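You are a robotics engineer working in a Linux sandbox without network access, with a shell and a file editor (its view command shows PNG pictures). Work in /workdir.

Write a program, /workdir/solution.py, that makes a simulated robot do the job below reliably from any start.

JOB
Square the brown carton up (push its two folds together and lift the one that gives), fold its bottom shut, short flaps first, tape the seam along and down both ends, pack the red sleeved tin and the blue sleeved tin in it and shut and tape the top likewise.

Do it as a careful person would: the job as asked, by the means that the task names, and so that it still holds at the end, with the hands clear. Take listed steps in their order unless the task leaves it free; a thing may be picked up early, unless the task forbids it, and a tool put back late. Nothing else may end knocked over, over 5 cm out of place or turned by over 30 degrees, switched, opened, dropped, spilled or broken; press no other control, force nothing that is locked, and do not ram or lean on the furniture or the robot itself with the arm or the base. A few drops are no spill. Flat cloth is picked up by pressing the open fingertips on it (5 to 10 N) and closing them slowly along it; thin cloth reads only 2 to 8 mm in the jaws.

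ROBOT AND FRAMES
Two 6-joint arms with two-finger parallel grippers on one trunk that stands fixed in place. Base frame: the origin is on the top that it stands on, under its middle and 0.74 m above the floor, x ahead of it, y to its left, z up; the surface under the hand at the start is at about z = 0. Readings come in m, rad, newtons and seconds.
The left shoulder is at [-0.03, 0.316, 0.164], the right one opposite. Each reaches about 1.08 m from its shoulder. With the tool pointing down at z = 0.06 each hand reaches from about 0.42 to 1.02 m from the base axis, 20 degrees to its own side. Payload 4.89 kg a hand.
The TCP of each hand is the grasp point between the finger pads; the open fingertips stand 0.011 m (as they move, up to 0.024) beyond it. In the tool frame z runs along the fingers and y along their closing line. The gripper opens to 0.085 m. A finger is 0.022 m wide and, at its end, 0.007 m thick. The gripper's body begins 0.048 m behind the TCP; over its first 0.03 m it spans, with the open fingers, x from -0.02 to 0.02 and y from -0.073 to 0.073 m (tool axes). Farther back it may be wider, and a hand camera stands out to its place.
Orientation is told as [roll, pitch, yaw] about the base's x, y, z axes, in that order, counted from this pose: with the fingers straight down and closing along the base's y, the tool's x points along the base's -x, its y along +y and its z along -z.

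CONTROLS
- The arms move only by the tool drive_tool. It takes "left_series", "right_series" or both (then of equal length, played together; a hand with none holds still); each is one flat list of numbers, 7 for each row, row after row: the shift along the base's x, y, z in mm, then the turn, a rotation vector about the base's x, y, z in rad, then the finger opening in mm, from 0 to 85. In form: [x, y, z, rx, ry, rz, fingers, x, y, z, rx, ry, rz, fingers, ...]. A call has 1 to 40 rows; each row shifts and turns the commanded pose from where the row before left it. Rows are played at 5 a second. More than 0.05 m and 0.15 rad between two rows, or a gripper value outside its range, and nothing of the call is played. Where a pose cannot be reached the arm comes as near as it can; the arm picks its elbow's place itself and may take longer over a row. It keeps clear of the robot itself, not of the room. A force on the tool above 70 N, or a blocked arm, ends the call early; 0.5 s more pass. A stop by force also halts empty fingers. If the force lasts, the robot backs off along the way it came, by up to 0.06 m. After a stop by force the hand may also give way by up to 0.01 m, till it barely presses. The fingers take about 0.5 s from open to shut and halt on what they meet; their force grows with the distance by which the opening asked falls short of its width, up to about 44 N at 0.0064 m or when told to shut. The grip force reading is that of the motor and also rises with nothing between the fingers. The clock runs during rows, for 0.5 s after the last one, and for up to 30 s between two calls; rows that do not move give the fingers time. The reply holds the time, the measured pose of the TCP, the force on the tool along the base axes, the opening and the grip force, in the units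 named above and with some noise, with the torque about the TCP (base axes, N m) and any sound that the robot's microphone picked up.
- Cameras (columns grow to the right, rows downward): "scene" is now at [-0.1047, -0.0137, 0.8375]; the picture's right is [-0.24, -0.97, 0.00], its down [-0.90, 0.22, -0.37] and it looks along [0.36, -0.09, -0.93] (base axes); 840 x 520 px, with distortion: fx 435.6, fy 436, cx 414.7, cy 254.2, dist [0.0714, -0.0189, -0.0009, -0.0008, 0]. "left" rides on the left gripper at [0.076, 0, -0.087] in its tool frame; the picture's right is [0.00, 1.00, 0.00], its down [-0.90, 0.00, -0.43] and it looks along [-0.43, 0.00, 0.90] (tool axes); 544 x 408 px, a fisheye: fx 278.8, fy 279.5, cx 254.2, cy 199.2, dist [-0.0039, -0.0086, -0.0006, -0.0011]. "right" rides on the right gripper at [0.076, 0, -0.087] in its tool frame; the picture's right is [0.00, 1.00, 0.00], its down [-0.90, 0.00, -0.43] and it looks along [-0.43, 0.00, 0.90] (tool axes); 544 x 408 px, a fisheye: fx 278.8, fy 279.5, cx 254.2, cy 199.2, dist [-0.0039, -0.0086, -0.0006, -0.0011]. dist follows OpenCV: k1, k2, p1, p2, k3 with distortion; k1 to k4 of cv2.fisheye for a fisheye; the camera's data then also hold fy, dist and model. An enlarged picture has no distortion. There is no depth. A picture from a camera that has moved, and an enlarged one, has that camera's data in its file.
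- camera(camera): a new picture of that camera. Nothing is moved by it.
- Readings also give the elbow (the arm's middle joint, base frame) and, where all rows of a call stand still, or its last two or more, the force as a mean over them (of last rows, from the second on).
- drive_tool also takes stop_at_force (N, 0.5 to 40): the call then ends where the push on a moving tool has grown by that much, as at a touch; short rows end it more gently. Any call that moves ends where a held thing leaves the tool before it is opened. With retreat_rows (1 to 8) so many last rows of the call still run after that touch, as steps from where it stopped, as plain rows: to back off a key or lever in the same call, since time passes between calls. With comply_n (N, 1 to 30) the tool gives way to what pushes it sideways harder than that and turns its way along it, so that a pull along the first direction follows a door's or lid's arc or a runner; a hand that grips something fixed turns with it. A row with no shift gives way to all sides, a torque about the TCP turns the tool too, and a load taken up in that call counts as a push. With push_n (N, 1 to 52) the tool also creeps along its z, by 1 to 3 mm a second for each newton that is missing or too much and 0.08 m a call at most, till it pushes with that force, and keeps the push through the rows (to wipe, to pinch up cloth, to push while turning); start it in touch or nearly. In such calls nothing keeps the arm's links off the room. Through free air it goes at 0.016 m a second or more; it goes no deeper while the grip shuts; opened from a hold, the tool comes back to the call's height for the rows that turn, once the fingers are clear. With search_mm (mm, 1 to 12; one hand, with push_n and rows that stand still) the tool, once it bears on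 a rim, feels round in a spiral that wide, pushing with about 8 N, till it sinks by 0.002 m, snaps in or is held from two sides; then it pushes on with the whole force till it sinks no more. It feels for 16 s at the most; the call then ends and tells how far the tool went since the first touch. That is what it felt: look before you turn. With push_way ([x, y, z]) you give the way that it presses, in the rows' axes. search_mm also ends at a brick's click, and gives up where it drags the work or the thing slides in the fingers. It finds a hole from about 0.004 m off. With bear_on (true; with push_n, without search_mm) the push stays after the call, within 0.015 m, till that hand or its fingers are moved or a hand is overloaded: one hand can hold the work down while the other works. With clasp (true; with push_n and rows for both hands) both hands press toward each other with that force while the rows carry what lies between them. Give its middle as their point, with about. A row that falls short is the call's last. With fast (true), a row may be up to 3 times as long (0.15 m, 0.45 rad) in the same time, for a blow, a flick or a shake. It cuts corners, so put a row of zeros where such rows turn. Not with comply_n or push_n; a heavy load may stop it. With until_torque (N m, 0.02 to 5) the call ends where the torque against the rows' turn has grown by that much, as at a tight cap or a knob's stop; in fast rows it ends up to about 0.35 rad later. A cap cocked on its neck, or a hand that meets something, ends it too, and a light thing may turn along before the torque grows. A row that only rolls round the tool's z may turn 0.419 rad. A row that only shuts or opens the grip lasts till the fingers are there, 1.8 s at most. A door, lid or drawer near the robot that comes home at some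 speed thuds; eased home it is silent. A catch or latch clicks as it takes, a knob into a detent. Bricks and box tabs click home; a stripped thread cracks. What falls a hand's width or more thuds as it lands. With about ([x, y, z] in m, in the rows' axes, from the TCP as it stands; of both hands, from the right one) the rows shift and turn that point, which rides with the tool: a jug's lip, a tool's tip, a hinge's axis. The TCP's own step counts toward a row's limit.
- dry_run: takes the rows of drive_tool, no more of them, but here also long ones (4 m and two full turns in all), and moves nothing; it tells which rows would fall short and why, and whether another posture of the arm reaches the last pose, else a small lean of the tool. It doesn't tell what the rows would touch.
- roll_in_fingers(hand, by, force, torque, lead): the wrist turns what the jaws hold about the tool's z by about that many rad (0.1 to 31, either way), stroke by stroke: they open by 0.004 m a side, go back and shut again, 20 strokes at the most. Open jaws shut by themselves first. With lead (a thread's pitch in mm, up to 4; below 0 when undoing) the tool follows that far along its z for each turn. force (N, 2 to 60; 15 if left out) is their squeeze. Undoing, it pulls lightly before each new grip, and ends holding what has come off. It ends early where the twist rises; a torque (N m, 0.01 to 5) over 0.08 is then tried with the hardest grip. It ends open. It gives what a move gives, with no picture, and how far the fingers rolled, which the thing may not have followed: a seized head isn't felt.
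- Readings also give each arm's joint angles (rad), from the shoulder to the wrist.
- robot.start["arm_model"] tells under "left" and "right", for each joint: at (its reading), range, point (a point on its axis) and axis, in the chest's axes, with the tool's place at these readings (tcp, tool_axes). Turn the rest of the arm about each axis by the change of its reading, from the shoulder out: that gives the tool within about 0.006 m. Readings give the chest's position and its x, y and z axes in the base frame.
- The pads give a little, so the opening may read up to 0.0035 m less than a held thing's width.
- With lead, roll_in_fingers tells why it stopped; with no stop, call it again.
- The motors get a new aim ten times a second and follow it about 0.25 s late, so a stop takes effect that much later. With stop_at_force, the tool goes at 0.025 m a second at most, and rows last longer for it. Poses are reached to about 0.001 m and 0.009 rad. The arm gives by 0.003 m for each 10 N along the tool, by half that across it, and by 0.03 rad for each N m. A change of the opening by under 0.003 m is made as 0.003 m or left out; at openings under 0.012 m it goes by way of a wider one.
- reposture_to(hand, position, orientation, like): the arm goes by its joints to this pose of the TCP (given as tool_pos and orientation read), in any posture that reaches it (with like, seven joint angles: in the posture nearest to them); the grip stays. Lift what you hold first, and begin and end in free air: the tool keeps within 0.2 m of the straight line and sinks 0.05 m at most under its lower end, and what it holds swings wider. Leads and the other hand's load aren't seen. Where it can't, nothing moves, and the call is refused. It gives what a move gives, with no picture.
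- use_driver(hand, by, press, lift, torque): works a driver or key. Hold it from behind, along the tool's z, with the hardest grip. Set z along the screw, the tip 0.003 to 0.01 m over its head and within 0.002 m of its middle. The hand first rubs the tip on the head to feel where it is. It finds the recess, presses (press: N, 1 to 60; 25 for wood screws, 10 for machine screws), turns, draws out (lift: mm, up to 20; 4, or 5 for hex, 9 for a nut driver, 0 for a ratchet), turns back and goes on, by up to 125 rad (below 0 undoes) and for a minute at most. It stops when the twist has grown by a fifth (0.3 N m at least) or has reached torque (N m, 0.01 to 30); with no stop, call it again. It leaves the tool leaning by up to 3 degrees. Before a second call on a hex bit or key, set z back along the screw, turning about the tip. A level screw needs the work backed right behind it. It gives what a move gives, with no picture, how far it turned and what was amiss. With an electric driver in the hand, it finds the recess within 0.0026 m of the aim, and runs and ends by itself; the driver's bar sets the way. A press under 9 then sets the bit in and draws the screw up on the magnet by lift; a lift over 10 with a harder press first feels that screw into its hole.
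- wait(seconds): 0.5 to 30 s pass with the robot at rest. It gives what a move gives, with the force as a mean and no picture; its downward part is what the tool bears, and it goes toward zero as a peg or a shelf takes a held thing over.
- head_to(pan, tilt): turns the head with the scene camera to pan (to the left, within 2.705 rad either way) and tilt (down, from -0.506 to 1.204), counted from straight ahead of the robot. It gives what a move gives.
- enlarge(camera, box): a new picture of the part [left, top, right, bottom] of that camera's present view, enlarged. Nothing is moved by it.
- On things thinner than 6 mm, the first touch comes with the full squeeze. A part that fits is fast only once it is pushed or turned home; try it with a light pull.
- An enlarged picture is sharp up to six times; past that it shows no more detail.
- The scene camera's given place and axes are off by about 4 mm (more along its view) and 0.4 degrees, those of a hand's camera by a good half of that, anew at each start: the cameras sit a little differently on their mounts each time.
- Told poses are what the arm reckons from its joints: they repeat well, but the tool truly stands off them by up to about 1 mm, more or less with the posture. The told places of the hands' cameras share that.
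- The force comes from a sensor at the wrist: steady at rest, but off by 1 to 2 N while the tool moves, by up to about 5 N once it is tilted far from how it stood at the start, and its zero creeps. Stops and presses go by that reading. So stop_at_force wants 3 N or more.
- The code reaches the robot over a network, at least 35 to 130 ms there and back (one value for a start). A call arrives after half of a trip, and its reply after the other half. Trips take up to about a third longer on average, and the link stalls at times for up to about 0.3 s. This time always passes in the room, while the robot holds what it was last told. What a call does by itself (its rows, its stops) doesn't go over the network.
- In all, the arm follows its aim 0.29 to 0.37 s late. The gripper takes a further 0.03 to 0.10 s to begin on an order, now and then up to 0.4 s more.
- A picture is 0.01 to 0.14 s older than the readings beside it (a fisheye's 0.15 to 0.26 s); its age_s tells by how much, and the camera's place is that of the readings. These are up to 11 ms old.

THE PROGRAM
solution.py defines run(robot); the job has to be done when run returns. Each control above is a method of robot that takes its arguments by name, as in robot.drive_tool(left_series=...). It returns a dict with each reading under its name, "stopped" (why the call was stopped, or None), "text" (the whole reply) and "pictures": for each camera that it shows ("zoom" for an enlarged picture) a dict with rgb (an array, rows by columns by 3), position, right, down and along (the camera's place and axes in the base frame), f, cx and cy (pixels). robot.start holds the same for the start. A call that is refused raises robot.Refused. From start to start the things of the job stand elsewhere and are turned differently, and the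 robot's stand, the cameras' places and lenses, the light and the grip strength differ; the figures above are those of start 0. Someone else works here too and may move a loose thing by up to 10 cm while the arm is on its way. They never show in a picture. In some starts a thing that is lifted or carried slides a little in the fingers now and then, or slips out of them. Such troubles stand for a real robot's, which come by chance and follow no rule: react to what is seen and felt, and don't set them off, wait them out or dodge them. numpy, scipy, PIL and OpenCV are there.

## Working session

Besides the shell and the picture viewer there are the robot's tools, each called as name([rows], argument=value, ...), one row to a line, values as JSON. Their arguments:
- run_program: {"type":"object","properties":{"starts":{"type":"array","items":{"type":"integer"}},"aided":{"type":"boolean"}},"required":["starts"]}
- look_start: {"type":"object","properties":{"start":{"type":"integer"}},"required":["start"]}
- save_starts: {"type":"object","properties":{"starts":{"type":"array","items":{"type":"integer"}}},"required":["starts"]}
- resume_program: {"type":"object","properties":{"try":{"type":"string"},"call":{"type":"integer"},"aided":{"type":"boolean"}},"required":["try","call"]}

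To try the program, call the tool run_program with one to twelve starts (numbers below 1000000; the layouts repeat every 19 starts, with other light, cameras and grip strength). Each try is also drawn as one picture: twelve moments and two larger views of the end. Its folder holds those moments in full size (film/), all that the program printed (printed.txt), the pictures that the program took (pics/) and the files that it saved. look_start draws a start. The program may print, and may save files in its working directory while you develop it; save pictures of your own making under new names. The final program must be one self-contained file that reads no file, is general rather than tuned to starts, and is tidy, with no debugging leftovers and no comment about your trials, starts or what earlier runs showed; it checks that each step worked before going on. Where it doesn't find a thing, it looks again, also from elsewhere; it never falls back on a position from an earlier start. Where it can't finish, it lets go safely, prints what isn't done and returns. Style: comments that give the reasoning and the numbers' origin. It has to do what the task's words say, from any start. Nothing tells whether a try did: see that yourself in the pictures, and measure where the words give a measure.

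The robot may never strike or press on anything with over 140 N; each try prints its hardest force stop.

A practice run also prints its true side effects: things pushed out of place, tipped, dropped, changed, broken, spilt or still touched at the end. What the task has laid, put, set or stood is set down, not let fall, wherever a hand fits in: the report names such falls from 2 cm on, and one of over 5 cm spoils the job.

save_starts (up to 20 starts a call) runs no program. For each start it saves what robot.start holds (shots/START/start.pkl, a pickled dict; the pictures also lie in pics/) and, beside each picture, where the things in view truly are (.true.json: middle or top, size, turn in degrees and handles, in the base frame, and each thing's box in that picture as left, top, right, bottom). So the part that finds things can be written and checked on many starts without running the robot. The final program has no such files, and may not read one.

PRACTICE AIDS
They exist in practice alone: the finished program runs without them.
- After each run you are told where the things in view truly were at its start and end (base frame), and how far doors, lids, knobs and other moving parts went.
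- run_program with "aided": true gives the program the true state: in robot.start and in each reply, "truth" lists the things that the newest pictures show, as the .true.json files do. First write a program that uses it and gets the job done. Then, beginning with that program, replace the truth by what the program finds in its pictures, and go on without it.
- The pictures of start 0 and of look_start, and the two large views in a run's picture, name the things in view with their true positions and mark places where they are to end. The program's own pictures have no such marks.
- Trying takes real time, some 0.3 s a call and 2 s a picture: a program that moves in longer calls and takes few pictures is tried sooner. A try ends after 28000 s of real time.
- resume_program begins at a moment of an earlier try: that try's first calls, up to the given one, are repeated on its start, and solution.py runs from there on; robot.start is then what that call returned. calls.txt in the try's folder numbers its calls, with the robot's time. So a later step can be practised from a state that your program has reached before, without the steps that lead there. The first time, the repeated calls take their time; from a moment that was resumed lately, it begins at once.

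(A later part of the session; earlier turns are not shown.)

resume_program(try="004_start10", call=7, aided=true)

```text
start 10: the program ran to its end; ended at 32 s after 15 calls; force stops 0; side effects: none; picture: runs/006_start10/film.png
truly, at the start (base frame, m): brown carton middle [0.331, 0.018, 0.002], turned -94.0 degrees; red sleeved tin middle [0.183, 0.247, 0.021], turned 105.0 degrees; brown carton inside top [0.286, 0.021, 0.079], turned -94.0 degrees; blue sleeved tin middle [0.397, 0.302, 0.021], turned -60.0 degrees; leaflet middle [0.584, -0.051, 0.133], turned -88.0 degrees; brown carton left top flap middle [0.417, 0.038, 0.008], turned to 0.0 degrees (shut 90.0, open 0.0); brown carton front top flap middle [0.419, 0.012, 0.002], turned to 0.0 degrees (shut 90.0, open 0.0); tack pin middle [0.324, 0.495, 0.025], turned -90.0 degrees; brown carton back top flap middle [0.41, -0.137, 0.011], turned to 0.0 degrees (shut 90.0, open 0.0); brown carton left wall middle [0.332, 0.043, 0.008], turned to 2.0 degrees (shut 90.0, open 0.0); tack pin middle [0.324, 0.45, 0.025], turned -90.0 degrees; end handle middle [0.425, 0.482, 0.009], turned -90.0 degrees; tack pin middle [0.281, 0.495, 0.025], turned -90.0 degrees; tack pin middle [0.281, 0.45, 0.025], turned -90.0 degrees; end handle middle [0.425, 0.407, 0.009], turned -90.0 degrees; brown carton back wall middle [0.321, -0.132, 0.011], turned to 178.0 degrees (shut 90.0, open 0.0)
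truly, at the end (base frame, m): brown carton middle [0.306, 0.042, 0.002], turned -98.0 degrees; red sleeved tin middle [0.183, 0.247, 0.021], turned 105.0 degrees; brown carton inside top [0.261, 0.048, 0.079], turned -98.0 degrees; blue sleeved tin middle [0.397, 0.302, 0.021], turned -60.0 degrees; brown carton right wall middle [0.281, -0.131, 0.004], turned to 2.0 degrees (shut 90.0, open 0.0); brown carton left wall middle [0.309, 0.067, 0.008], turned to 2.0 degrees (shut 90.0, open 0.0); brown carton back wall middle [0.285, -0.106, 0.011], turned to 178.0 degrees (shut 90.0, open 0.0); brown carton right bottom flap middle [0.197, -0.119, 0.004], turned to -0.0 degrees (shut 90.0, open 0.0); brown carton left top flap middle [0.393, 0.056, 0.008], turned to 0.0 degrees (shut 90.0, open 0.0); brown carton left bottom flap middle [0.225, 0.079, 0.008], turned to 0.0 degrees (shut 90.0, open 0.0); brown carton right top flap middle [0.366, -0.143, 0.004], turned to -0.0 degrees (shut 90.0, open 0.0); brown carton back bottom flap middle [0.197, -0.094, 0.011], turned to 0.0 degrees (shut 90.0, open 0.0); brown carton back top flap middle [0.373, -0.118, 0.011], turned to 0.0 degrees (shut 90.0, open 0.0); brown carton front top flap middle [0.394, 0.03, 0.002], turned to 0.0 degrees (shut 90.0, open 0.0); brown carton front bottom flap middle [0.218, 0.055, 0.002], turned to 0.1 degrees (shut 90.0, open 0.0); red tape gun middle [0.293, -0.316, 0.029], turned -11.0 degrees
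truly, parts that move: brown carton left top flap turns from 90 (shut) to 0 (open) degrees: 0 at the start, 0 to 0 on the way, 0 at the end; brown carton front top flap turns from 90 (shut) to 0 (open) degrees: 0 at the start, 0 to 0 on the way, 0 at the end; brown carton back top flap turns from 90 (shut) to 0 (open) degrees: 0 at the start, 0 to 0 on the way, 0 at the end; brown carton left wall turns from 90 (shut) to 0 (open) degrees: 2 at the start, 2 to 2 on the way, 2 at the end; brown carton back wall turns from 90 (shut) to 0 (open) degrees: 178 at the start, 178 to 178 on the way, 178 at the end; brown carton front bottom flap turns from 90 (shut) to 0 (open) degrees: 0.1 at the start, 0.1 to 0.1 on the way, 0.1 at the end; brown carton left bottom flap turns from 90 (shut) to 0 (open) degrees: 0 at the start, 0 to 0 on the way, 0 at the end; brown carton back bottom flap turns from 90 (shut) to 0 (open) degrees: 0 at the start, 0 to 0 on the way, 0 at the end
touch t=18 |l p[324,181,22] F[0.1,-0.2,0.6] M[0.04,-0.02,0.0] w50.4 STOP stopped in row 7 (left hand): the force on the tool changed by as much as was asked; the commanded pose now lies on the row's line,as far along as the tool got
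[ 0.3254  0.1885 -0.0006] [0.3243, 0.181, 0.022]
touch t=20 |r p[268,-211,43] F[0.0,-0.2,1.0] M[-0.02,0.03,0.06] w50.0
[ 0.2674 -0.216   0.0195] [0.2681, -0.2109, 0.0428]
at t=23 |l p[322,174,23] F[0.1,0.1,0.0] M[0.0,0.03,0.0] w50.4 |r p[269,-203,74] F[0.8,0.2,0.4] M[-0.03,0.12,0.07] w50.0
k0 t=24 |l p[322,171,23] F[-0.2,0.2,-0.4] M[0.0,-0.02,0.01] w50.4 |r p[269,-201,74] F[1.0,-0.3,0.6] M[0.04,0.15,0.09] w50.0
k1 t=25 |l p[322,169,23] F[0.0,0.5,-0.2] M[-0.02,-0.01,0.0] w50.4 |r p[269,-199,74] F[0.7,-0.3,0.3] M[0.04,0.1,0.08] w50.0
k2 t=26 |l p[322,167,23] F[-0.1,0.2,0.0] M[0.02,-0.03,-0.01] w50.4 |r p[270,-197,74] F[0.3,-0.6,0.4] M[0.07,0.05,0.06] w50.0
k3 t=27 |l p[321,165,23] F[-0.5,0.0,-0.3] M[-0.01,-0.06,0.0] w50.4 |r p[270,-195,74] F[0.6,-0.1,0.5] M[0.01,0.08,0.05] w50.0
k4 t=28 |l p[321,163,23] F[-0.4,0.1,-0.5] M[-0.04,-0.05,0.01] w50.4 |r p[270,-193,74] F[0.6,-0.2,0.3] M[0.03,0.08,0.07] w50.0
k5 t=29 |l p[321,161,23] F[-0.2,0.5,-0.4] M[-0.04,-0.05,0.0] w50.4 |r p[270,-192,73] F[0.6,-0.2,0.5] M[0.03,0.09,0.07] w50.0
k6 t=30 |l p[321,159,23] F[-0.1,0.5,-0.4] M[0.0,-0.02,-0.02] w50.4 |r p[270,-189,73] F[0.1,-0.4,0.7] M[0.05,0.03,0.06] w50.0
k7 t=31 |l p[320,157,23] F[-0.1,0.2,-0.3] M[-0.03,0.0,-0.02] w50.4 |r p[271,-187,73] F[0.5,-0.4,0.5] M[0.05,0.06,0.08] w50.0
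k8 t=32 |l p[320,155,23] F[-0.2,0.3,-0.4] M[-0.05,-0.02,-0.01] w50.4 |r p[272,-184,73] F[0.4,-0.5,0.8] M[0.05,0.07,0.06] w50.0
 left_wall=2.0 back_wall=178.0 front_bottom=0.1 left_bottom=0.0 front_top=0.0 left_top=0.0 back_bottom=0.0 right_wall=2.0 back_top=0.0 right_bottom=-0.0 right_top=-0.0 {'centre': [0.306, 0.042, 0.002], 'size': [0.2, 0.101, 0.004], 'yaw': -98.0, 'tilt': 0}
```

```bash
cd /workdir; python3 - <<'E'
s=open('dev/xlib.py').read()
s=s.replace("""            if r['stopped']:
                for h in paths""","""            for h in paths:
                d,an=gap(s.cmd[h],s.pose(h))
                if not r['stopped'] and (d>0.012 and np.linalg.norm(s.F(h))<12 or an>0.1): print('SHORT',h,round(d,3),round(an,2),s.r[h+'_joint angles'],[l for l in r['text'].split('\\n') if not l.startswith(('left_','right_','chest','head','time','truth')) and 'joints allow' not in l])
            if r['stopped']:
                for h in paths""")
s=s.replace("o+=' STOP '+str(s.r['stopped'])","o+=' STOP '+str(s.r['stopped']).replace('stopped in ','').replace('the force on the tool changed by as much as was asked','force').split('; the commanded')[0]")
open('dev/xlib.py','w').write(s)
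E
dev/mk.sh <<'E'
def run(robot):
    b=Bot(robot); o,u,t=cframe(b); b.head(0.05,1.15)
    Rl=frame(lean(u,rad(9)),-u); Rr=frame(lean(-u,rad(15)),u); q=[-0.011,0,0.0212]
    b.go(left=[b.by('left',Z*0.05),at(o-u*0.108+Z*0.2,Rl,q),at(o-u*0.108+Z*0.01,Rl,q)],right=[T([0.35,0.0,0.33],Rr),at(o+u*0.258+Z*0.2,Rr,q),at(o+u*0.258+Z*0.012,Rr,q)],gl=50,gr=50)
    for h in('left','right'):
        b.go(**{h:b.by(h,-Z*0.015)},step=0.002,stop_at_force=3); print(ap(b.pose(h),[0.011,0,0.0212]),b.r[h+'_tool_pos'],b.F(h))
    zl=ap(b.pose('left'),[0.011,0,0.0212])[2];zr=ap(b.pose('right'),[0.011,0,0.0212])[2]
    b.go(left=at(o-u*0.1+Z*(0.004+zl),Rl,q),right=at(o+u*0.25+Z*(0.0092+zr),Rr,q),step=0.004); b.rep('at')
    for k in range(9):
        b.go(left=b.by('left',u*0.002),right=b.by('right',-u*0.002),n=2); b.rep('k%d'%k)
        if k in(8,): b.zoom(o+u*0.07,0.2); b.carton()
        if b.r['stopped']: break
E
```

```text
(no output)
```

run_program(starts=[1], aided=true)

```text
start 1: the program ran to its end; ended at 25 s after 16 calls; force stops 0; side effects: order carton back is still touched; order carton left is still touched; picture: runs/007_start1/film.png
truly, at the start (base frame, m): brown carton middle [0.305, 0.1, 0.002], turned -83.0 degrees; red sleeved tin middle [0.218, 0.287, 0.021], turned -137.0 degrees; brown carton inside top [0.261, 0.095, 0.079], turned -83.0 degrees; blue sleeved tin middle [0.439, 0.297, 0.021], turned -126.0 degrees; leaflet middle [0.578, -0.007, 0.133], turned -95.0 degrees; flat strap middle [0.418, 0.75, 0.015], turned -90.0 degrees; flat strap middle [0.466, 0.75, 0.015], turned -90.0 degrees; brown carton left top flap middle [0.386, 0.135, 0.008], turned to 0.0 degrees (shut 90.0, open 0.0); brown carton front top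 flap middle [0.393, 0.111, 0.002], turned to 0.0 degrees (shut 90.0, open 0.0); brown carton back top flap middle [0.411, -0.038, 0.011], turned to 0.0 degrees (shut 90.0, open 0.0); leaflet middle [0.597, 0.75, 0.133], turned -90.0 degrees; brown carton left wall middle [0.302, 0.125, 0.008], turned to 2.0 degrees (shut 90.0, open 0.0); brown carton back wall middle [0.323, -0.049, 0.011], turned to 178.0 degrees (shut 90.0, open 0.0); tack pin middle [0.324, 0.495, 0.025], turned -90.0 degrees; tack pin middle [0.281, 0.495, 0.025], turned -90.0 degrees; tack pin middle [0.238, 0.495, 0.025], turned -90.0 degrees
truly, at the end (base frame, m): brown carton middle [0.305, 0.099, 0.002], turned -83.0 degrees; red sleeved tin middle [0.218, 0.287, 0.021], turned -137.0 degrees; brown carton inside top [0.261, 0.094, 0.079], turned -83.0 degrees; blue sleeved tin middle [0.439, 0.297, 0.021], turned -126.0 degrees; brown carton left wall middle [0.302, 0.124, 0.008], turned to 2.0 degrees (shut 90.0, open 0.0); brown carton right wall middle [0.327, -0.074, 0.004], turned to 2.0 degrees (shut 90.0, open 0.0); brown carton back wall middle [0.324, -0.049, 0.011], turned to 178.0 degrees (shut 90.0, open 0.0); brown carton left top flap middle [0.386, 0.135, 0.008], turned to 0.0 degrees (shut 90.0, open 0.0); brown carton left bottom flap middle [0.217, 0.114, 0.008], turned to 0.0 degrees (shut 90.0, open 0.0); brown carton right top flap middle [0.411, -0.064, 0.004], turned to -0.0 degrees (shut 90.0, open 0.0); red tape gun middle [0.229, -0.25, 0.029], turned -18.0 degrees; brown carton right bottom flap middle [0.243, -0.085, 0.004], turned to -0.0 degrees (shut 90.0, open 0.0); brown carton front top flap middle [0.393, 0.111, 0.002], turned to 0.0 degrees (shut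 90.0, open 0.0); brown carton front bottom flap middle [0.217, 0.088, 0.002], turned to 0.0 degrees (shut 90.0, open 0.0); brown carton back top flap middle [0.412, -0.038, 0.011], turned to 0.0 degrees (shut 90.0, open 0.0); brown carton back bottom flap middle [0.236, -0.06, 0.011], turned to 0.0 degrees (shut 90.0, open 0.0)
truly, parts that move: brown carton left top flap turns from 90 (shut) to 0 (open) degrees: 0 at the start, 0 to 0 on the way, 0 at the end; brown carton front top flap turns from 90 (shut) to 0 (open) degrees: 0 at the start, 0 to 0 on the way, 0 at the end; brown carton back top flap turns from 90 (shut) to 0 (open) degrees: 0 at the start, 0 to 0 on the way, 0 at the end; brown carton left wall turns from 90 (shut) to 0 (open) degrees: 2 at the start, 2 to 2 on the way, 2 at the end; brown carton back wall turns from 90 (shut) to 0 (open) degrees: 178 at the start, 178 to 178 on the way, 178 at the end; brown carton left bottom flap turns from 90 (shut) to 0 (open) degrees: 0 at the start, 0 to 0 on the way, 0 at the end; brown carton front bottom flap turns from 90 (shut) to 0 (open) degrees: 0 at the start, 0 to 0 on the way, 0 at the end; brown carton back bottom flap turns from 90 (shut) to 0 (open) degrees: 0 at the start, 0 to 0 on the way, 0 at the end
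[ 0.2899  0.2294 -0.0005] [0.2909, 0.2219, 0.0221] [-0.6  0.6  1.8]
[ 0.3389 -0.1776 -0.0005] [0.3383, -0.1725, 0.0228] [0.8 0.  0.3]
at t=14 |l p[291,214,23] F[-0.8,0.7,-0.5] M[-0.12,-0.1,0.0] w50.4 |r p[338,-164,27] F[-0.1,-0.1,-0.4] M[-0.01,-0.03,-0.03] w50.0
k0 t=15 |l p[291,213,23] F[-1.5,7.5,-0.1] M[-0.04,-0.07,-0.04] w50.4 |r p[338,-164,26] F[0.7,-7.2,-0.4] M[-0.03,-0.03,-0.03] w50.4
k1 t=16 |l p[291,212,23] F[-2.0,12.7,3.2] M[0.01,-0.07,-0.07] w50.4 |r p[338,-164,27] F[2.4,-13.8,-0.2] M[-0.19,0.02,-0.02] w50.4
k2 t=17 |l p[291,212,23] F[-2.5,20.2,3.9] M[0.11,-0.03,-0.04] w50.4 |r p[338,-163,27] F[2.5,-18.0,0.0] M[-0.3,0.0,0.06] w50.4
k3 t=18 |l p[291,212,23] F[-4.7,27.9,5.5] M[0.26,-0.02,-0.07] w50.8 |r p[338,-163,27] F[3.3,-25.0,-0.2] M[-0.38,-0.09,0.07] w50.4
k4 t=20 |l p[291,212,24] F[-4.5,34.8,3.4] M[0.42,-0.08,-0.08] w50.8 |r p[338,-163,27] F[4.7,-32.6,0.0] M[-0.55,-0.05,0.09] w50.4
k5 t=21 |l p[291,211,24] F[-4.8,42.5,6.5] M[0.49,-0.01,-0.09] w50.8 |r p[338,-163,27] F[5.1,-40.0,0.1] M[-0.64,-0.17,0.08] w50.4
k6 t=22 |l p[291,211,24] F[-5.4,50.2,7.5] M[0.65,0.0,-0.1] w50.8 |r p[338,-163,27] F[5.5,-47.0,2.9] M[-0.74,-0.09,0.13] w50.8
k7 t=23 |l p[291,211,24] F[-5.5,54.0,7.1] M[0.73,0.03,-0.09] w51.1 |r p[338,-163,27] F[6.1,-53.6,3.5] M[-0.81,-0.11,0.17] w50.8
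k8 t=24 |l p[291,211,24] F[-6.1,61.8,7.4] M[0.84,0.01,-0.09] w51.1 |r p[338,-163,27] F[8.4,-59.9,3.3] M[-0.95,-0.12,0.18] w50.8
 left_top=0.0 front_top=0.0 back_top=0.0 left_wall=2.0 back_wall=178.0 left_bottom=0.0 front_bottom=0.0 back_bottom=0.0 {'centre': [0.305, 0.099, 0.002], 'size': [0.2, 0.101, 0.004], 'yaw': -83.0, 'tilt': 0}
```

```bash
cd /workdir; cat runs/007_start1/calls.txt | tr '\n' ';'; dev/mk.sh <<'E'
def run(robot):
    b=Bot(robot); a=rad(-83);u=np.array([np.cos(a),np.sin(a),0]); t=np.cross(Z,u); o=np.array([0.305,0.099,0])
    b.grip={'left':50,'right':50}; b.rep('0')
    for k in range(5):
        b.go(right=b.by('right',Z*0.004-u*0.0005),n=2); b.rep('k%d'%k)
        if k in(1,4): b.zoom(o+u*0.07,0.2); b.carton()
        if b.r['stopped']: break
E
```

```text
1 1.2 s head_to;2 8.8 s drive_tool;3 10.7 s drive_tool;4 12.4 s drive_tool;5 13.8 s drive_tool;6 15.0 s drive_tool;7 16.2 s drive_tool;8 17.4 s drive_tool;9 18.5 s drive_tool;10 19.7 s drive_tool;11 20.9 s drive_tool;12 22.1 s drive_tool;13 23.2 s drive_tool;14 24.4 s drive_tool;15 24.5 s camera;16 24.6 s enlarge;
```

resume_program(try="007_start1", call=11, aided=true)

```text
start 1: the program ran to its end; ended at 27 s after 8 calls; force stops 0; side effects: order carton back is still touched; order carton left is still touched; picture: runs/008_start1/film.png
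truly, at the start (base frame, m): brown carton middle [0.305, 0.1, 0.002], turned -83.0 degrees; red sleeved tin middle [0.218, 0.287, 0.021], turned -137.0 degrees; brown carton inside top [0.261, 0.095, 0.079], turned -83.0 degrees; blue sleeved tin middle [0.439, 0.297, 0.021], turned -126.0 degrees; leaflet middle [0.578, -0.007, 0.133], turned -95.0 degrees; flat strap middle [0.418, 0.75, 0.015], turned -90.0 degrees; flat strap middle [0.466, 0.75, 0.015], turned -90.0 degrees; brown carton left top flap middle [0.386, 0.135, 0.008], turned to 0.0 degrees (shut 90.0, open 0.0); brown carton front top flap middle [0.393, 0.111, 0.002], turned to 0.0 degrees (shut 90.0, open 0.0); brown carton back top flap middle [0.411, -0.038, 0.011], turned to 0.0 degrees (shut 90.0, open 0.0); leaflet middle [0.597, 0.75, 0.133], turned -90.0 degrees; brown carton left wall middle [0.302, 0.125, 0.008], turned to 2.0 degrees (shut 90.0, open 0.0); brown carton back wall middle [0.323, -0.049, 0.011], turned to 178.0 degrees (shut 90.0, open 0.0); tack pin middle [0.324, 0.495, 0.025], turned -90.0 degrees; tack pin middle [0.281, 0.495, 0.025], turned -90.0 degrees; tack pin middle [0.238, 0.495, 0.025], turned -90.0 degrees
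truly, at the end (base frame, m): brown carton middle [0.305, 0.099, 0.002], turned -83.0 degrees; red sleeved tin middle [0.218, 0.287, 0.021], turned -137.0 degrees; brown carton inside top [0.261, 0.094, 0.079], turned -83.0 degrees; blue sleeved tin middle [0.439, 0.297, 0.021], turned -126.0 degrees; brown carton left wall middle [0.302, 0.126, 0.019], turned to 10.3 degrees (shut 90.0, open 0.0); brown carton right wall middle [0.327, -0.073, 0.015], turned to 10.3 degrees (shut 90.0, open 0.0); brown carton back wall middle [0.324, -0.047, 0.032], turned to 169.8 degrees (shut 90.0, open 0.0); brown carton left top flap middle [0.386, 0.137, 0.019], turned to 0.0 degrees (shut 90.0, open 0.0); brown carton left bottom flap middle [0.218, 0.115, 0.019], turned to 0.0 degrees (shut 90.0, open 0.0); brown carton right top flap middle [0.411, -0.063, 0.015], turned to -0.0 degrees (shut 90.0, open 0.0); brown carton right bottom flap middle [0.243, -0.084, 0.015], turned to -0.0 degrees (shut 90.0, open 0.0); red tape gun middle [0.229, -0.25, 0.029], turned -18.0 degrees; brown carton front top flap middle [0.393, 0.111, 0.002], turned to 0.0 degrees (shut 90.0, open 0.0); brown carton back top flap middle [0.412, -0.036, 0.032], turned to 0.0 degrees (shut 90.0, open 0.0); brown carton front bottom flap middle [0.217, 0.088, 0.002], turned to 0.0 degrees (shut 90.0, open 0.0); brown carton back bottom flap middle [0.236, -0.058, 0.032], turned to 0.0 degrees (shut 90.0, open 0.0)
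truly, parts that move: brown carton left top flap turns from 90 (shut) to 0 (open) degrees: 0 at the start, 0 to 0 on the way, 0 at the end; brown carton front top flap turns from 90 (shut) to 0 (open) degrees: 0 at the start, 0 to 0 on the way, 0 at the end; brown carton back top flap turns from 90 (shut) to 0 (open) degrees: 0 at the start, 0 to 0 on the way, 0 at the end; brown carton left wall turns from 90 (shut) to 0 (open) degrees: 2 at the start, 2 to 10.3 on the way, 10.3 at the end; brown carton back wall turns from 90 (shut) to 0 (open) degrees: 178 at the start, 169.8 to 178 on the way, 169.8 at the end; brown carton left bottom flap turns from 90 (shut) to 0 (open) degrees: 0 at the start, 0 to 0 on the way, 0 at the end; brown carton front bottom flap turns from 90 (shut) to 0 (open) degrees: 0 at the start, 0 to 0 on the way, 0 at the end; brown carton back bottom flap turns from 90 (shut) to 0 (open) degrees: 0 at the start, 0 to 0 on the way, 0 at the end
.1,-40.0,0.1] M[-0.64,-0.17,0.08] w50.4 {arm_model: {'left': {'at': [-1.27758,-0.15324,0.0,1.93714,1.78285,1.57115,-1.27723],'range': [[-2.96706,2.96706],[-1.65806,1.95477],[0.0,0.0],[0.03491,2.86234],[-1.15192,4.76475],[-2.96706,2.96706],[-3.05433,3.05433]],'point': [[0.06,0.42,0.0],[0.1921,0.3801,0.0],[0.1921,0.3801,0.0],[0.0479,0.3558,0.42],[0.1587,0.7226,0.3372],[0.2803,0.6859,0.3372],[0.3091,0.7816,0.2371]],'axis': [[0.0,0.0,-1.0],[-0.9573,0.289,0.0],[0.0,0.0,0.0],[-0.9573,0.289,0.0],[0.9573,-0.289,0.0],[0.289,0.9573,-0.0009],[0.0007,0.0007,1.0]],'slides': [False,False,False,False,False,False,False],'tcp': [0.309,0.7815,0.0951],'tool_axes': [[-1.0,-0.0004,0.0007],[-0.0004,1.0,-0.0007],[-0.0007,-0.0007,-1.0]]},'right': {'at': [0.68504,0.34435,0.0,1.29556,1.63869,1.57097,0.68539],'range': [[-2.96706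,2.96706],[-1.65806,1.95477],[0.0,0.0],[0.03491,2.86234],[-1.15192,4.76475],[-2.96706,2.96706],[-3.05433,3.05433]],'point': [[0.06,-0.42,0.0],[-0.0273,-0.3131,0.0],[-0.0273,-0.3131,0.0],[0.1667,-0.3238,0.4001],[0.4695,-0.0764,0.373],[0.3892,0.022,0.373],[0.4665,0.0851,0.2729]],'axis': [[0.0,0.0,1.0],[-0.6327,0.7744,0.0],[0.0,0.0,0.0],[-0.6327,0.7744,0.0],[0.6327,-0.7744,0.0],[-0.7744,-0.6327,0.0013],[-0.0009,-0.0009,-1.0]],'slides': [False,False,False,False,False,False,False],'tcp': [0.4664,0.085,0.1308],'tool_axes': [[-1.0,0.0003,0.0009],[0.0003,1.0,-0.0009],[-0.0009,-0.0009,-1.0]]}}}
k0 t=22 |l p[291,211,23] F[-4.8,42.6,6.9] M[0.52,0.08,-0.09] w50.8 |r p[338,-163,30] F[5.9,-43.1,0.4] M[-0.64,-0.1,0.11] w50.4
k1 t=23 |l p[291,212,23] F[-5.4,42.9,6.8] M[0.51,-0.03,-0.12] w50.8 |r p[338,-162,35] F[5.6,-42.9,1.7] M[-0.65,-0.1,0.09] w50.4
 left_wall=5.0 back_wall=175.0 left_top=0.0 left_bottom=0.0 front_top=0.0 front_bottom=0.0 back_top=0.0 back_bottom=0.0 right_bottom=-0.0 {'centre': [0.305, 0.099, 0.002], 'size': [0.2, 0.101, 0.004], 'yaw': -83.0, 'tilt': 0}
k2 t=25 |l p[291,212,23] F[-5.5,43.4,6.7] M[0.47,-0.06,-0.09] w50.8 |r p[338,-162,39] F[4.7,-43.1,2.4] M[-0.67,-0.03,0.11] w50.8
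k3 t=26 |l p[291,212,23] F[-5.4,43.2,6.8] M[0.53,-0.03,-0.09] w50.8 |r p[338,-161,44] F[4.5,-42.2,3.4] M[-0.66,-0.08,0.12] w50.8
k4 t=27 |l p[291,212,23] F[-5.2,43.4,6.7] M[0.52,0.02,-0.06] w50.8 |r p[338,-161,48] F[4.3,-41.7,4.3] M[-0.61,-0.01,0.14] w50.8
 left_wall=10.3 back_wall=169.8 left_top=0.0 left_bottom=0.0 right_bottom=-0.0 front_top=0.0 front_bottom=0.0 back_top=0.0 back_bottom=0.0 {'centre': [0.305, 0.099, 0.002], 'size': [0.2, 0.101, 0.004], 'yaw': -83.0, 'tilt': 0}
```

```bash
cd /workdir; sed -i "s/'pictures','truth'))/'pictures','truth','arm_model'))/" dev/xlib.py; dev/mk.sh <<'E'
def run(robot):
    b=Bot(robot); a=rad(-83);u=np.array([np.cos(a),np.sin(a),0]); t=np.cross(Z,u); o=np.array([0.305,0.099,0])
    b.grip={'left':50,'right':50}
    Rl=frame(lean(u,rad(9)),-u); Rr=frame(lean(-u,rad(15)),u); q=np.array([-0.011,0,0.0212])
    # true commanded poses: 6 mm beyond the measured ones
    b.cmd['left']=T(u*0.0055)@b.cmd['left']; b.cmd['right']=T(-u*0.0055)@b.cmd['right']
    def c(th): return o+u*(0.1+0.15*np.cos(rad(th)))+Z*(0.004+0.15*np.sin(rad(th)))
    def R(th,sq=0.0,dn=0.0): return at(c(th)-u*sq-Z*dn,Rr,q)
    b.go(left=at(o-u*0.099+Z*0.0045,Rl,q),right=[R(15,0.004),R(22,0.002),R(30,0.002)],step=0.005); b.rep('30')
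    b.go(right=[R(40,0.001,0.004),R(50,0,0.008),R(60,0,0.01)],step=0.008); b.rep('60')
    b.zoom(o+u*0.07+Z*0.05,0.2); b.carton()
    Rl2=frame(lean(u,rad(40)),-u)
    b.go(left=at(o-u*0.107+Z*0.016,Rl2,q),step=0.008); b.rep('lean')
    for th in(90,105,120):
        b.go(right=[R(x,0,0.012) for x in range(70,th+1,5)],step=0.015); b.rep('%d'%th)
        b.zoom(o+u*0.02+Z*0.08,0.2); b.carton()
        b.go(right=[R(x,-0.003,0.012) for x in range(th,49,-5)],step=0.015); b.wait(1)
        b.zoom(o+u*0.02+Z*0.08,0.2); b.carton('back')
E
```

```text
(no output)
```

resume_program(try="008_start1", call=19, aided=true)

```text
start 1: the program ran to its end; ended at 58 s after 20 calls; force stops 2, the hardest at 90 N; side effects: none; picture: runs/009_start1/film.png
truly, at the start (base frame, m): brown carton middle [0.305, 0.1, 0.002], turned -83.0 degrees; red sleeved tin middle [0.218, 0.287, 0.021], turned -137.0 degrees; brown carton inside top [0.261, 0.095, 0.079], turned -83.0 degrees; blue sleeved tin middle [0.439, 0.297, 0.021], turned -126.0 degrees; leaflet middle [0.578, -0.007, 0.133], turned -95.0 degrees; flat strap middle [0.418, 0.75, 0.015], turned -90.0 degrees; flat strap middle [0.466, 0.75, 0.015], turned -90.0 degrees; brown carton left top flap middle [0.386, 0.135, 0.008], turned to 0.0 degrees (shut 90.0, open 0.0); brown carton front top flap middle [0.393, 0.111, 0.002], turned to 0.0 degrees (shut 90.0, open 0.0); brown carton back top flap middle [0.411, -0.038, 0.011], turned to 0.0 degrees (shut 90.0, open 0.0); leaflet middle [0.597, 0.75, 0.133], turned -90.0 degrees; brown carton left wall middle [0.302, 0.125, 0.008], turned to 2.0 degrees (shut 90.0, open 0.0); brown carton back wall middle [0.323, -0.049, 0.011],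 turned to 178.0 degrees (shut 90.0, open 0.0); tack pin middle [0.324, 0.495, 0.025], turned -90.0 degrees; tack pin middle [0.281, 0.495, 0.025], turned -90.0 degrees; tack pin middle [0.238, 0.495, 0.025], turned -90.0 degrees
truly, at the end (base frame, m): brown carton middle [0.287, 0.097, 0.002], turned -83.0 degrees; red sleeved tin middle [0.218, 0.287, 0.021], turned -137.0 degrees; blue sleeved tin middle [0.439, 0.297, 0.021], turned -126.0 degrees; brown carton left top flap middle [0.363, 0.168, 0.068], turned to 0.0 degrees (shut 90.0, open 0.0); brown carton left wall middle [0.279, 0.157, 0.068], turned to 56.7 degrees (shut 90.0, open 0.0); brown carton right wall middle [0.305, -0.044, 0.065], turned to 56.7 degrees (shut 90.0, open 0.0); brown carton right top flap middle [0.389, -0.033, 0.065], turned to -0.0 degrees (shut 90.0, open 0.0); brown carton front top flap middle [0.375, 0.108, 0.003], turned to 1.2 degrees (shut 90.0, open 0.0); brown carton back wall middle [0.297, 0.016, 0.131], turned to 123.3 degrees (shut 90.0, open 0.0); brown carton right bottom flap middle [0.221, -0.055, 0.065], turned to -0.0 degrees (shut 90.0, open 0.0); brown carton back top flap middle [0.385, 0.027, 0.131], turned to 0.0 degrees (shut 90.0, open 0.0); brown carton left bottom flap middle [0.195, 0.146, 0.068], turned to 0.0 degrees (shut 90.0, open 0.0); brown carton back bottom flap middle [0.209, 0.004, 0.131], turned to 0.0 degrees (shut 90.0, open 0.0); red tape gun middle [0.229, -0.25, 0.029], turned -18.0 degrees; brown carton front bottom flap middle [0.199, 0.086, 0.002], turned to 0.2 degrees (shut 90.0, open 0.0); thumb nut middle [0.238, 0.395, 0.018], turned -90.0 degrees
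truly, parts that move: brown carton left top flap turns from 90 (shut) to 0 (open) degrees: 0 at the start, 0 to 0 on the way, 0 at the end; brown carton front top flap turns from 90 (shut) to 0 (open) degrees: 0 at the start, 0 to 1.2 on the way, 1.2 at the end; brown carton back top flap turns from 90 (shut) to 0 (open) degrees: 0 at the start, 0 to 0 on the way, 0 at the end; brown carton left wall turns from 90 (shut) to 0 (open) degrees: 2 at the start, 2 to 135 on the way, 56.7 at the end; brown carton back wall turns from 90 (shut) to 0 (open) degrees: 178 at the start, 45 to 178 on the way, 123.3 at the end; brown carton right wall turns from 90 (shut) to 0 (open) degrees: 2 at the start, 2 to 135 on the way, 56.7 at the end; brown carton left bottom flap turns from 90 (shut) to 0 (open) degrees: 0 at the start, 0 to 0 on the way, 0 at the end; brown carton right top flap turns from 90 (shut) to 0 (open) degrees: -0 at the start, -0 to -0 on the way, -0 at the end
(row 2: the arm would meet the robot's body; short by 0.003 m and 0.105 rad)"]
lean t=34 |l p[291,215,23] F[-2.8,21.7,-1.0] M[0.22,0.09,0.18] w50.4 |r p[328,-90,150] F[0.2,-18.4,26.9] M[0.2,0.35,0.06] w51.4 {left hand out of reach,approached as far as the arm can: row 2 (row 2: the arm would meet the robot's body; short by 0.003 m and 0.105 rad)}
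90 t=36 |l p[308,214,34] F[-8.6,31.1,0.4] M[-3.18,-0.56,-0.35] w50.4 |r p[321,-17,170] F[3.3,-24.1,28.1] M[0.01,0.29,-1.06] w52.2
 left_wall=97.6 right_wall=97.6 left_top=0.0 left_bottom=0.0 back_wall=82.4 right_top=-0.0 right_bottom=-0.0 back_top=0.0 back_bottom=0.0 front_top=0.1 front_bottom=0.1 {'centre': [0.313, 0.093, 0.011], 'size': [0.2, 0.101, 0.004], 'yaw': -86.0, 'tilt': 5}
back left_wall=50.3 right_wall=50.3 left_bottom=0.0 left_top=0.0 back_wall=129.7 right_top=-0.0 right_bottom=-0.0 back_top=0.0 back_bottom=0.0 front_bottom=0.1 front_top=0.2 {'centre': [0.308, 0.096, 0.003], 'size': [0.2, 0.101, 0.004], 'yaw': -83.0, 'tilt': 1}
105 t=44 |l p[306,211,32] F[-0.2,3.8,-2.9] M[-0.58,-0.04,-0.02] w50.4 |r p[315,12,156] F[-0.7,0.4,5.0] M[-0.05,0.02,0.09] w49.7 STOP row 11 (right hand): the held thing left the tool
 right_wall=133.3 left_wall=133.3 back_wall=46.7 right_top=-0.0 right_bottom=-0.0 left_top=0.0 left_bottom=0.0 back_top=0.0 back_bottom=0.0 front_top=0.4 front_bottom=0.1 {'centre': [0.311, 0.057, 0.03], 'size': [0.2, 0.101, 0.004], 'yaw': -85.0, 'tilt': 17}
back left_wall=83.6 right_wall=83.6 left_top=0.0 back_wall=96.4 right_top=-0.0 left_bottom=0.0 right_bottom=-0.0 back_top=0.0 back_bottom=0.0 front_top=0.9 front_bottom=0.2 {'centre': [0.314, 0.043, 0.002], 'size': [0.2, 0.101, 0.004], 'yaw': -84.0, 'tilt': 0}
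120 t=53 |l p[345,225,54] F[0.7,6.9,-2.8] M[-0.75,0.02,-0.14] w50.4 |r p[318,36,157] F[-1.8,-4.6,5.5] M[-0.05,-0.1,0.31] w49.3 STOP row 13 (right hand): the force on the tool passed its limit at 90 N (the readings are from after the stop) {stops so far: 2,the hardest at 90 N}
 right_wall=135.0 left_wall=135.0 left_top=0.0 back_wall=45.0 right_top=-0.0 right_bottom=-0.0 back_top=0.0 left_bottom=0.0 back_bottom=0.0 front_top=0.9 front_bottom=0.2 {'centre': [0.316, 0.083, 0.035], 'size': [0.2, 0.101, 0.004], 'yaw': -89.0, 'tilt': 19}
back left_top=0.0 left_wall=56.7 right_wall=56.7 right_top=-0.0 front_top=1.2 back_wall=123.3 right_bottom=-0.0 back_top=0.0 left_bottom=0.0 back_bottom=0.0 front_bottom=0.2 {'centre': [0.287, 0.097, 0.002], 'size': [0.2, 0.101, 0.004], 'yaw': -83.0, 'tilt': 0}
```

```bash
cd /workdir; python3 dev/mont.py last 3 460 zoom -6:; tail -3 runs/008*/calls.txt
```

```text
/workdir/runs/009_start1 6
17 25.8 s drive_tool
18 27.0 s drive_tool
19 27.1 s enlarge
```

View /workdir/v/a.png

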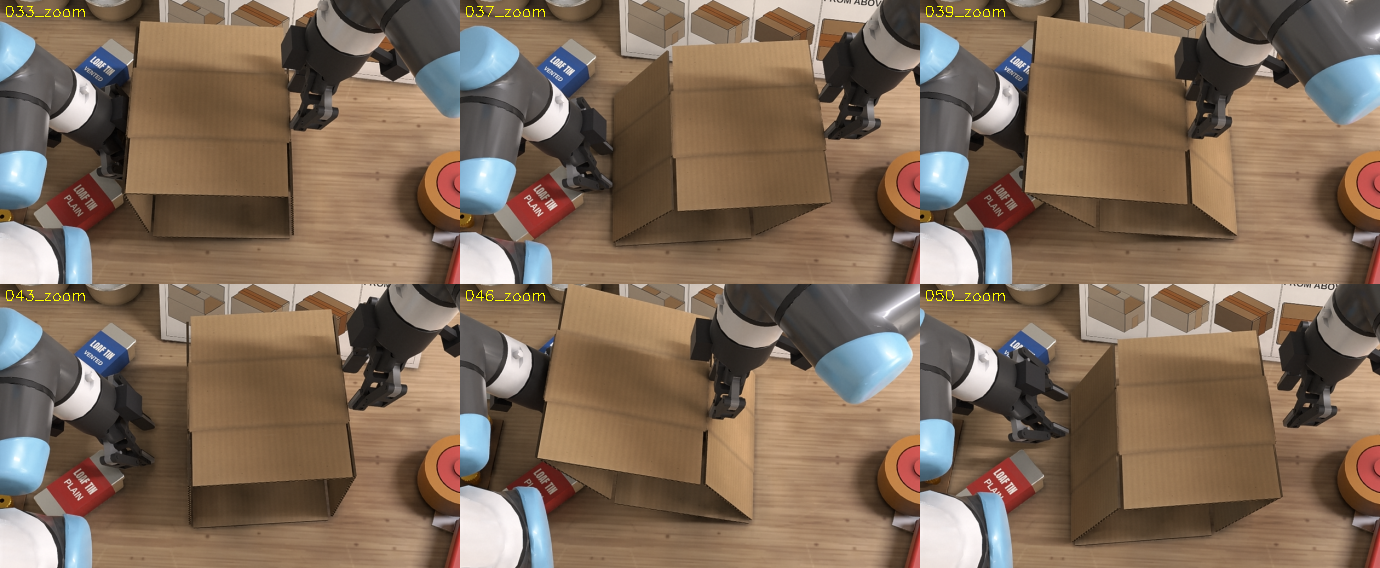

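```bash
cd /workdir; dev/mk.sh <<'E'
def run(robot):
    b=Bot(robot); b.head(-0.3,1.15)
    g=np.array([0.29,-0.27,0.03])
    def look(h,p,tg,up):
        al=unit(np.asarray(tg)-p); dn=unit(-(np.asarray(up)-al*(np.asarray(up)@al))); rt=np.cross(dn,al)
        Rc=np.column_stack([rt,dn,al]); Rt=np.column_stack([[0,1,0],[-0.902,0,-0.431],[-0.431,0,0.902]])
        R=Rc@Rt.T; U,_,V=np.linalg.svd(R); return at(p,U@V,[0.076,0,-0.087])
    b.go(left=[b.by('left',Z*0.08),T([0.35,0.15,0.33],R0)],right=[b.by('right',Z*0.05),T([0.42,-0.3,0.35],R0)])
    b.go(right=look('right',np.array([0.30,-0.28,0.25]),g,-X)); b.zoom(g,0.13,'right')
    n=np.array([0.36,-0.335,0.03])
    b.go(right=look('right',np.array([0.36,-0.335,0.2]),n,-X)); b.zoom(n,0.045,'right')
    b.go(right=look('right',np.array([0.47,-0.41,0.17]),n,Z)); b.zoom(n,0.06,'right')
    b.go(right=look('right',np.array([0.42,-0.41,0.3]),n,-X));
    b.go(right=look('right',np.array([0.30,-0.46,0.17]),n,Z)); b.zoom(n,0.07,'right')
    b.go(right=[b.by('right',Z*0.15),T([0.45,-0.3,0.35],R0)])
    b.go(left=look('left',np.array([0.40,-0.18,0.17]),n,Z)); b.zoom(n,0.06,'left')
    b.go(left=[b.by('left',Z*0.15),T([0.35,0.15,0.33],R0)])
E
```

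```text
(no output)
```

```bash
cd /workdir; cat >> dev/xlib.py <<'E'
CAMAX=unit([-0.431,0,0.902]); CAMP=np.array([0.076,0,-0.087])
def look(p,tg,Rn=R0):
    al=unit(np.asarray(tg)-p); a0=Rn@CAMAX; w=np.cross(a0,al); R=rot(w,np.arctan2(np.linalg.norm(w),a0@al))@Rn
    return at(p,R,CAMP)
E
dev/mk.sh <<'E'
def run(robot):
    b=Bot(robot); b.head(-0.3,1.15)
    g=np.array([0.27,-0.27,0.03]); A=np.array
    b.go(left=[b.by('left',Z*0.08),T([0.35,0.25,0.33],R0)],right=[b.by('right',Z*0.05),T([0.42,-0.3,0.35],R0)])
    b.go(right=look(A([0.29,-0.28,0.3]),g+X*0.06)); b.zoom(g,0.16,'right')
    n=np.array([0.36,-0.335,0.03])
    b.go(right=look(A([0.36,-0.335,0.2]),n)); b.zoom(n,0.045,'right')
    b.go(right=look(A([0.47,-0.38,0.17]),n)); b.zoom(n,0.06,'right')
    b.go(right=look(A([0.42,-0.41,0.3]),n));
    b.go(right=look(A([0.33,-0.47,0.15]),n)); b.zoom(n,0.07,'right')
    b.go(right=[b.by('right',Z*0.15),T([0.45,-0.5,0.35],R0)])
    b.go(left=look(A([0.38,-0.17,0.15]),n)); b.zoom(n,0.06,'left')
    b.go(left=[b.by('left',Z*0.15),T([0.35,0.25,0.33],R0)])
    b.zoom(A([0.16,-0.235,0.03]),0.08)
E
```

```text
(no output)
```

run_program(starts=[1])

```text
start 1: the program ran to its end; ended at 28 s after 22 calls; force stops 0; side effects: none; picture: runs/010_start1/film.png
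truly, at the start (base frame, m): brown carton middle [0.305, 0.1, 0.002], turned -83.0 degrees; red sleeved tin middle [0.218, 0.287, 0.021], turned -137.0 degrees; brown carton inside top [0.261, 0.095, 0.079], turned -83.0 degrees; blue sleeved tin middle [0.439, 0.297, 0.021], turned -126.0 degrees; leaflet middle [0.578, -0.007, 0.133], turned -95.0 degrees; flat strap middle [0.418, 0.75, 0.015], turned -90.0 degrees; flat strap middle [0.466, 0.75, 0.015], turned -90.0 degrees; brown carton left top flap middle [0.386, 0.135, 0.008], turned to 0.0 degrees (shut 90.0, open 0.0); brown carton front top flap middle [0.393, 0.111, 0.002], turned to 0.0 degrees (shut 90.0, open 0.0); brown carton back top flap middle [0.411, -0.038, 0.011], turned to 0.0 degrees (shut 90.0, open 0.0); leaflet middle [0.597, 0.75, 0.133], turned -90.0 degrees; brown carton left wall middle [0.302, 0.125, 0.008], turned to 2.0 degrees (shut 90.0, open 0.0); brown carton back wall middle [0.323, -0.049, 0.011], turned to 178.0 degrees (shut 90.0, open 0.0); tack pin middle [0.324, 0.495, 0.025], turned -90.0 degrees; tack pin middle [0.281, 0.495, 0.025], turned -90.0 degrees; tack pin middle [0.238, 0.495, 0.025], turned -90.0 degrees
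truly, at the end (base frame, m): red sleeved tin middle [0.218, 0.287, 0.021], turned -137.0 degrees; brown carton inside top [0.261, 0.095, 0.079], turned -83.0 degrees; blue sleeved tin middle [0.439, 0.297, 0.021], turned -126.0 degrees; thumb nut middle [0.324, 0.395, 0.018], turned -90.0 degrees; brown carton left top flap middle [0.386, 0.135, 0.008], turned to 0.0 degrees (shut 90.0, open 0.0); brown carton left wall middle [0.302, 0.125, 0.008], turned to 2.0 degrees (shut 90.0, open 0.0); thumb nut middle [0.281, 0.395, 0.018], turned -90.0 degrees; brown carton front top flap middle [0.393, 0.111, 0.002], turned to 0.0 degrees (shut 90.0, open 0.0); thumb nut middle [0.238, 0.395, 0.018], turned -90.0 degrees; tack pin middle [0.324, 0.45, 0.025], turned -90.0 degrees; tack pin middle [0.281, 0.45, 0.025], turned -90.0 degrees; end handle middle [0.425, 0.407, 0.009], turned -90.0 degrees; brown carton left bottom flap middle [0.218, 0.115, 0.008], turned to 0.0 degrees (shut 90.0, open 0.0); thumb nut middle [0.195, 0.395, 0.018], turned -90.0 degrees; tack pin middle [0.238, 0.45, 0.025], turned -90.0 degrees; tack pin middle [0.324, 0.495, 0.025], turned -90.0 degrees
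truly, parts that move: brown carton left top flap turns from 90 (shut) to 0 (open) degrees: 0 at the start, 0 to 0 on the way, 0 at the end; brown carton front top flap turns from 90 (shut) to 0 (open) degrees: 0 at the start, 0 to 0 on the way, 0 at the end; brown carton back top flap turns from 90 (shut) to 0 (open) degrees: 0 at the start, 0 to 0 on the way, 0 at the end; brown carton left wall turns from 90 (shut) to 0 (open) degrees: 2 at the start, 2 to 2 on the way, 2 at the end; brown carton back wall turns from 90 (shut) to 0 (open) degrees: 178 at the start, 178 to 178 on the way, 178 at the end; brown carton left bottom flap turns from 90 (shut) to 0 (open) degrees: 0 at the start, 0 to 0 on the way, 0 at the end; brown carton back bottom flap turns from 90 (shut) to 0 (open) degrees: 0 at the start, 0 to 0 on the way, 0 at the end; brown carton right wall turns from 90 (shut) to 0 (open) degrees: 2 at the start, 2 to 2 on the way, 2 at the end
```

```bash
cd /workdir; python3 dev/mont.py last 3 544 zoom -6:
```

```text
/workdir/runs/010_start1 6
```

View /workdir/v/a.png

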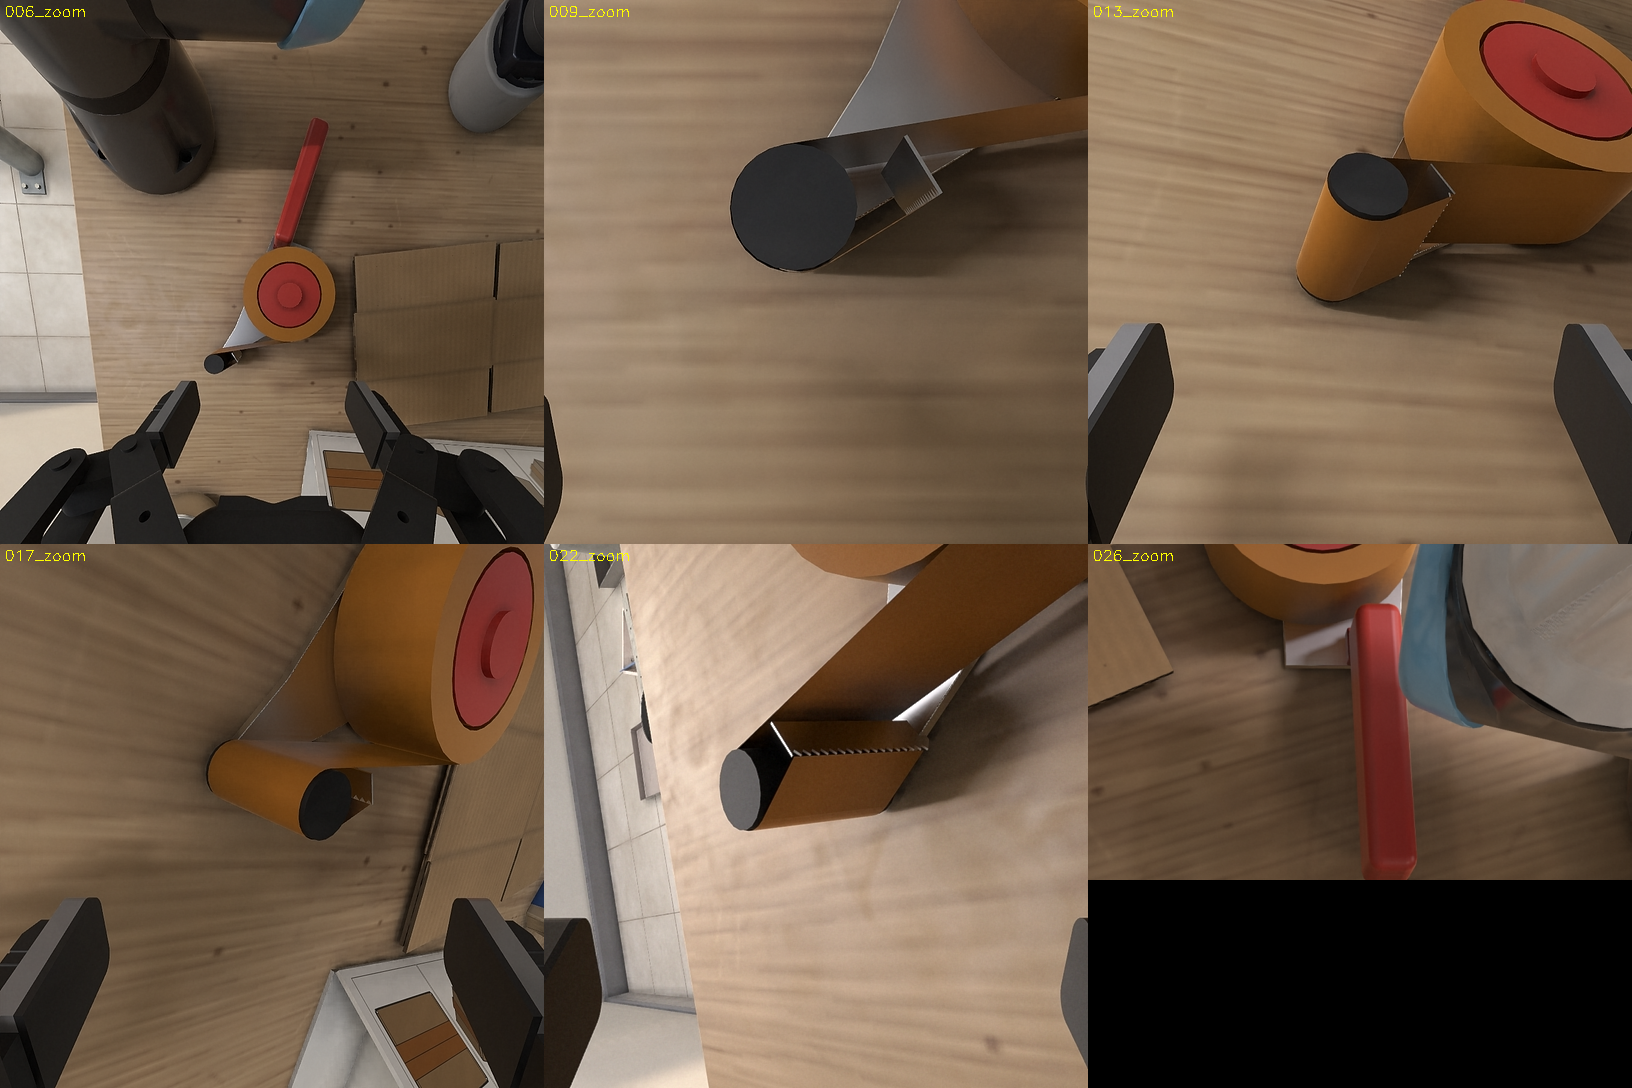

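```bash
cd /workdir; cat > /tmp/g.py <<'E'
import sys; sys.path.insert(0,'dev')
from xlib import *
d='runs/010_start1/pics/'
G=T([0.229,-0.25,0],rot(Z,rad(-18)))
def rect(P,z,x0,x1,y0,y1,s,grid):
    xs=np.arange(x0,x1,s);ys=np.arange(y1,y0,-s); XX,YY=np.meshgrid(xs,ys)
    uv=project(P,ap(G,np.stack([XX,YY,XX*0+z],-1))).astype(np.float32)
    im=cv2.remap(P['rgb'][...,::-1].copy(),uv[...,0],uv[...,1],cv2.INTER_CUBIC)
    for x in np.arange(np.ceil(x0/grid)*grid,x1,grid):
        c=int(round((x-x0)/s)); im[::3,min(c,im.shape[1]-1)]=(255,255,0); cv2.putText(im,'%d'%round(x*1000),(c+2,12),0,0.4,(255,255,255),1)
    for y in np.arange(np.ceil(y0/grid)*grid,y1,grid):
        c=int(round((y1-y)/s)); im[min(c,im.shape[0]-1),::3]=(255,255,0); cv2.putText(im,'%d'%round(y*1000),(2,c-2),0,0.4,(255,255,255),1)
    return im
P=loadpic(d+'006_zoom.png');Q=loadpic(d+'009_zoom.png')
a=rect(P,0.055,-0.17,0.17,-0.08,0.08,0.0004,0.02); b=rect(P,0.036,-0.17,0.17,-0.08,0.08,0.0004,0.02)
c=rect(Q,0.055,0.105,0.17,-0.075,-0.01,0.065/400,0.01); e=rect(P,0.002,-0.06,0.14,-0.1,0.1,0.2/400,0.02)
cv2.imwrite('v/a.png',np.vstack([np.hstack([a[:400,:850],c[:400,:400]]),np.hstack([b[:400,:850],e[:400,:400]])]))
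# triangulate roller top centre, blade tip top
def tri(obs):
    A=np.zeros((3,3));bb=np.zeros(3)
    for f,uv in obs:
        P=loadpic(d+f); r=ray(P,np.array(uv,float)*P['rgb'].shape[1]/544); M=np.eye(3)-np.outer(r,r); A+=M; bb+=M@P['position']
    return ap(inv(G),np.linalg.solve(A,bb))
print('roller top',tri([('009_zoom.png',(250,207)),('013_zoom.png',(280,186)),('017_zoom.png',(325,260)),('022_zoom.png',(197,245))]))
print('blade top tip',tri([('009_zoom.png',(397,192)),('013_zoom.png',(364,195)),('022_zoom.png',(249,211))]))
print('blade top root',tri([('009_zoom.png',(362,136)),('013_zoom.png',(345,165)),('022_zoom.png',(228,178))]))
print('hub top',tri([('006_zoom.png',(290,295)),('013_zoom.png',(480,68)),('017_zoom.png',(500,98))]))
E
python3 /tmp/g.py
```

```text
roller top [ 0.1405 -0.0483  0.0541]
blade top tip [ 0.1287 -0.0221  0.0528]
blade top root [ 0.1203 -0.0315  0.0535]
hub top [0.0329 0.0117 0.0581]
```

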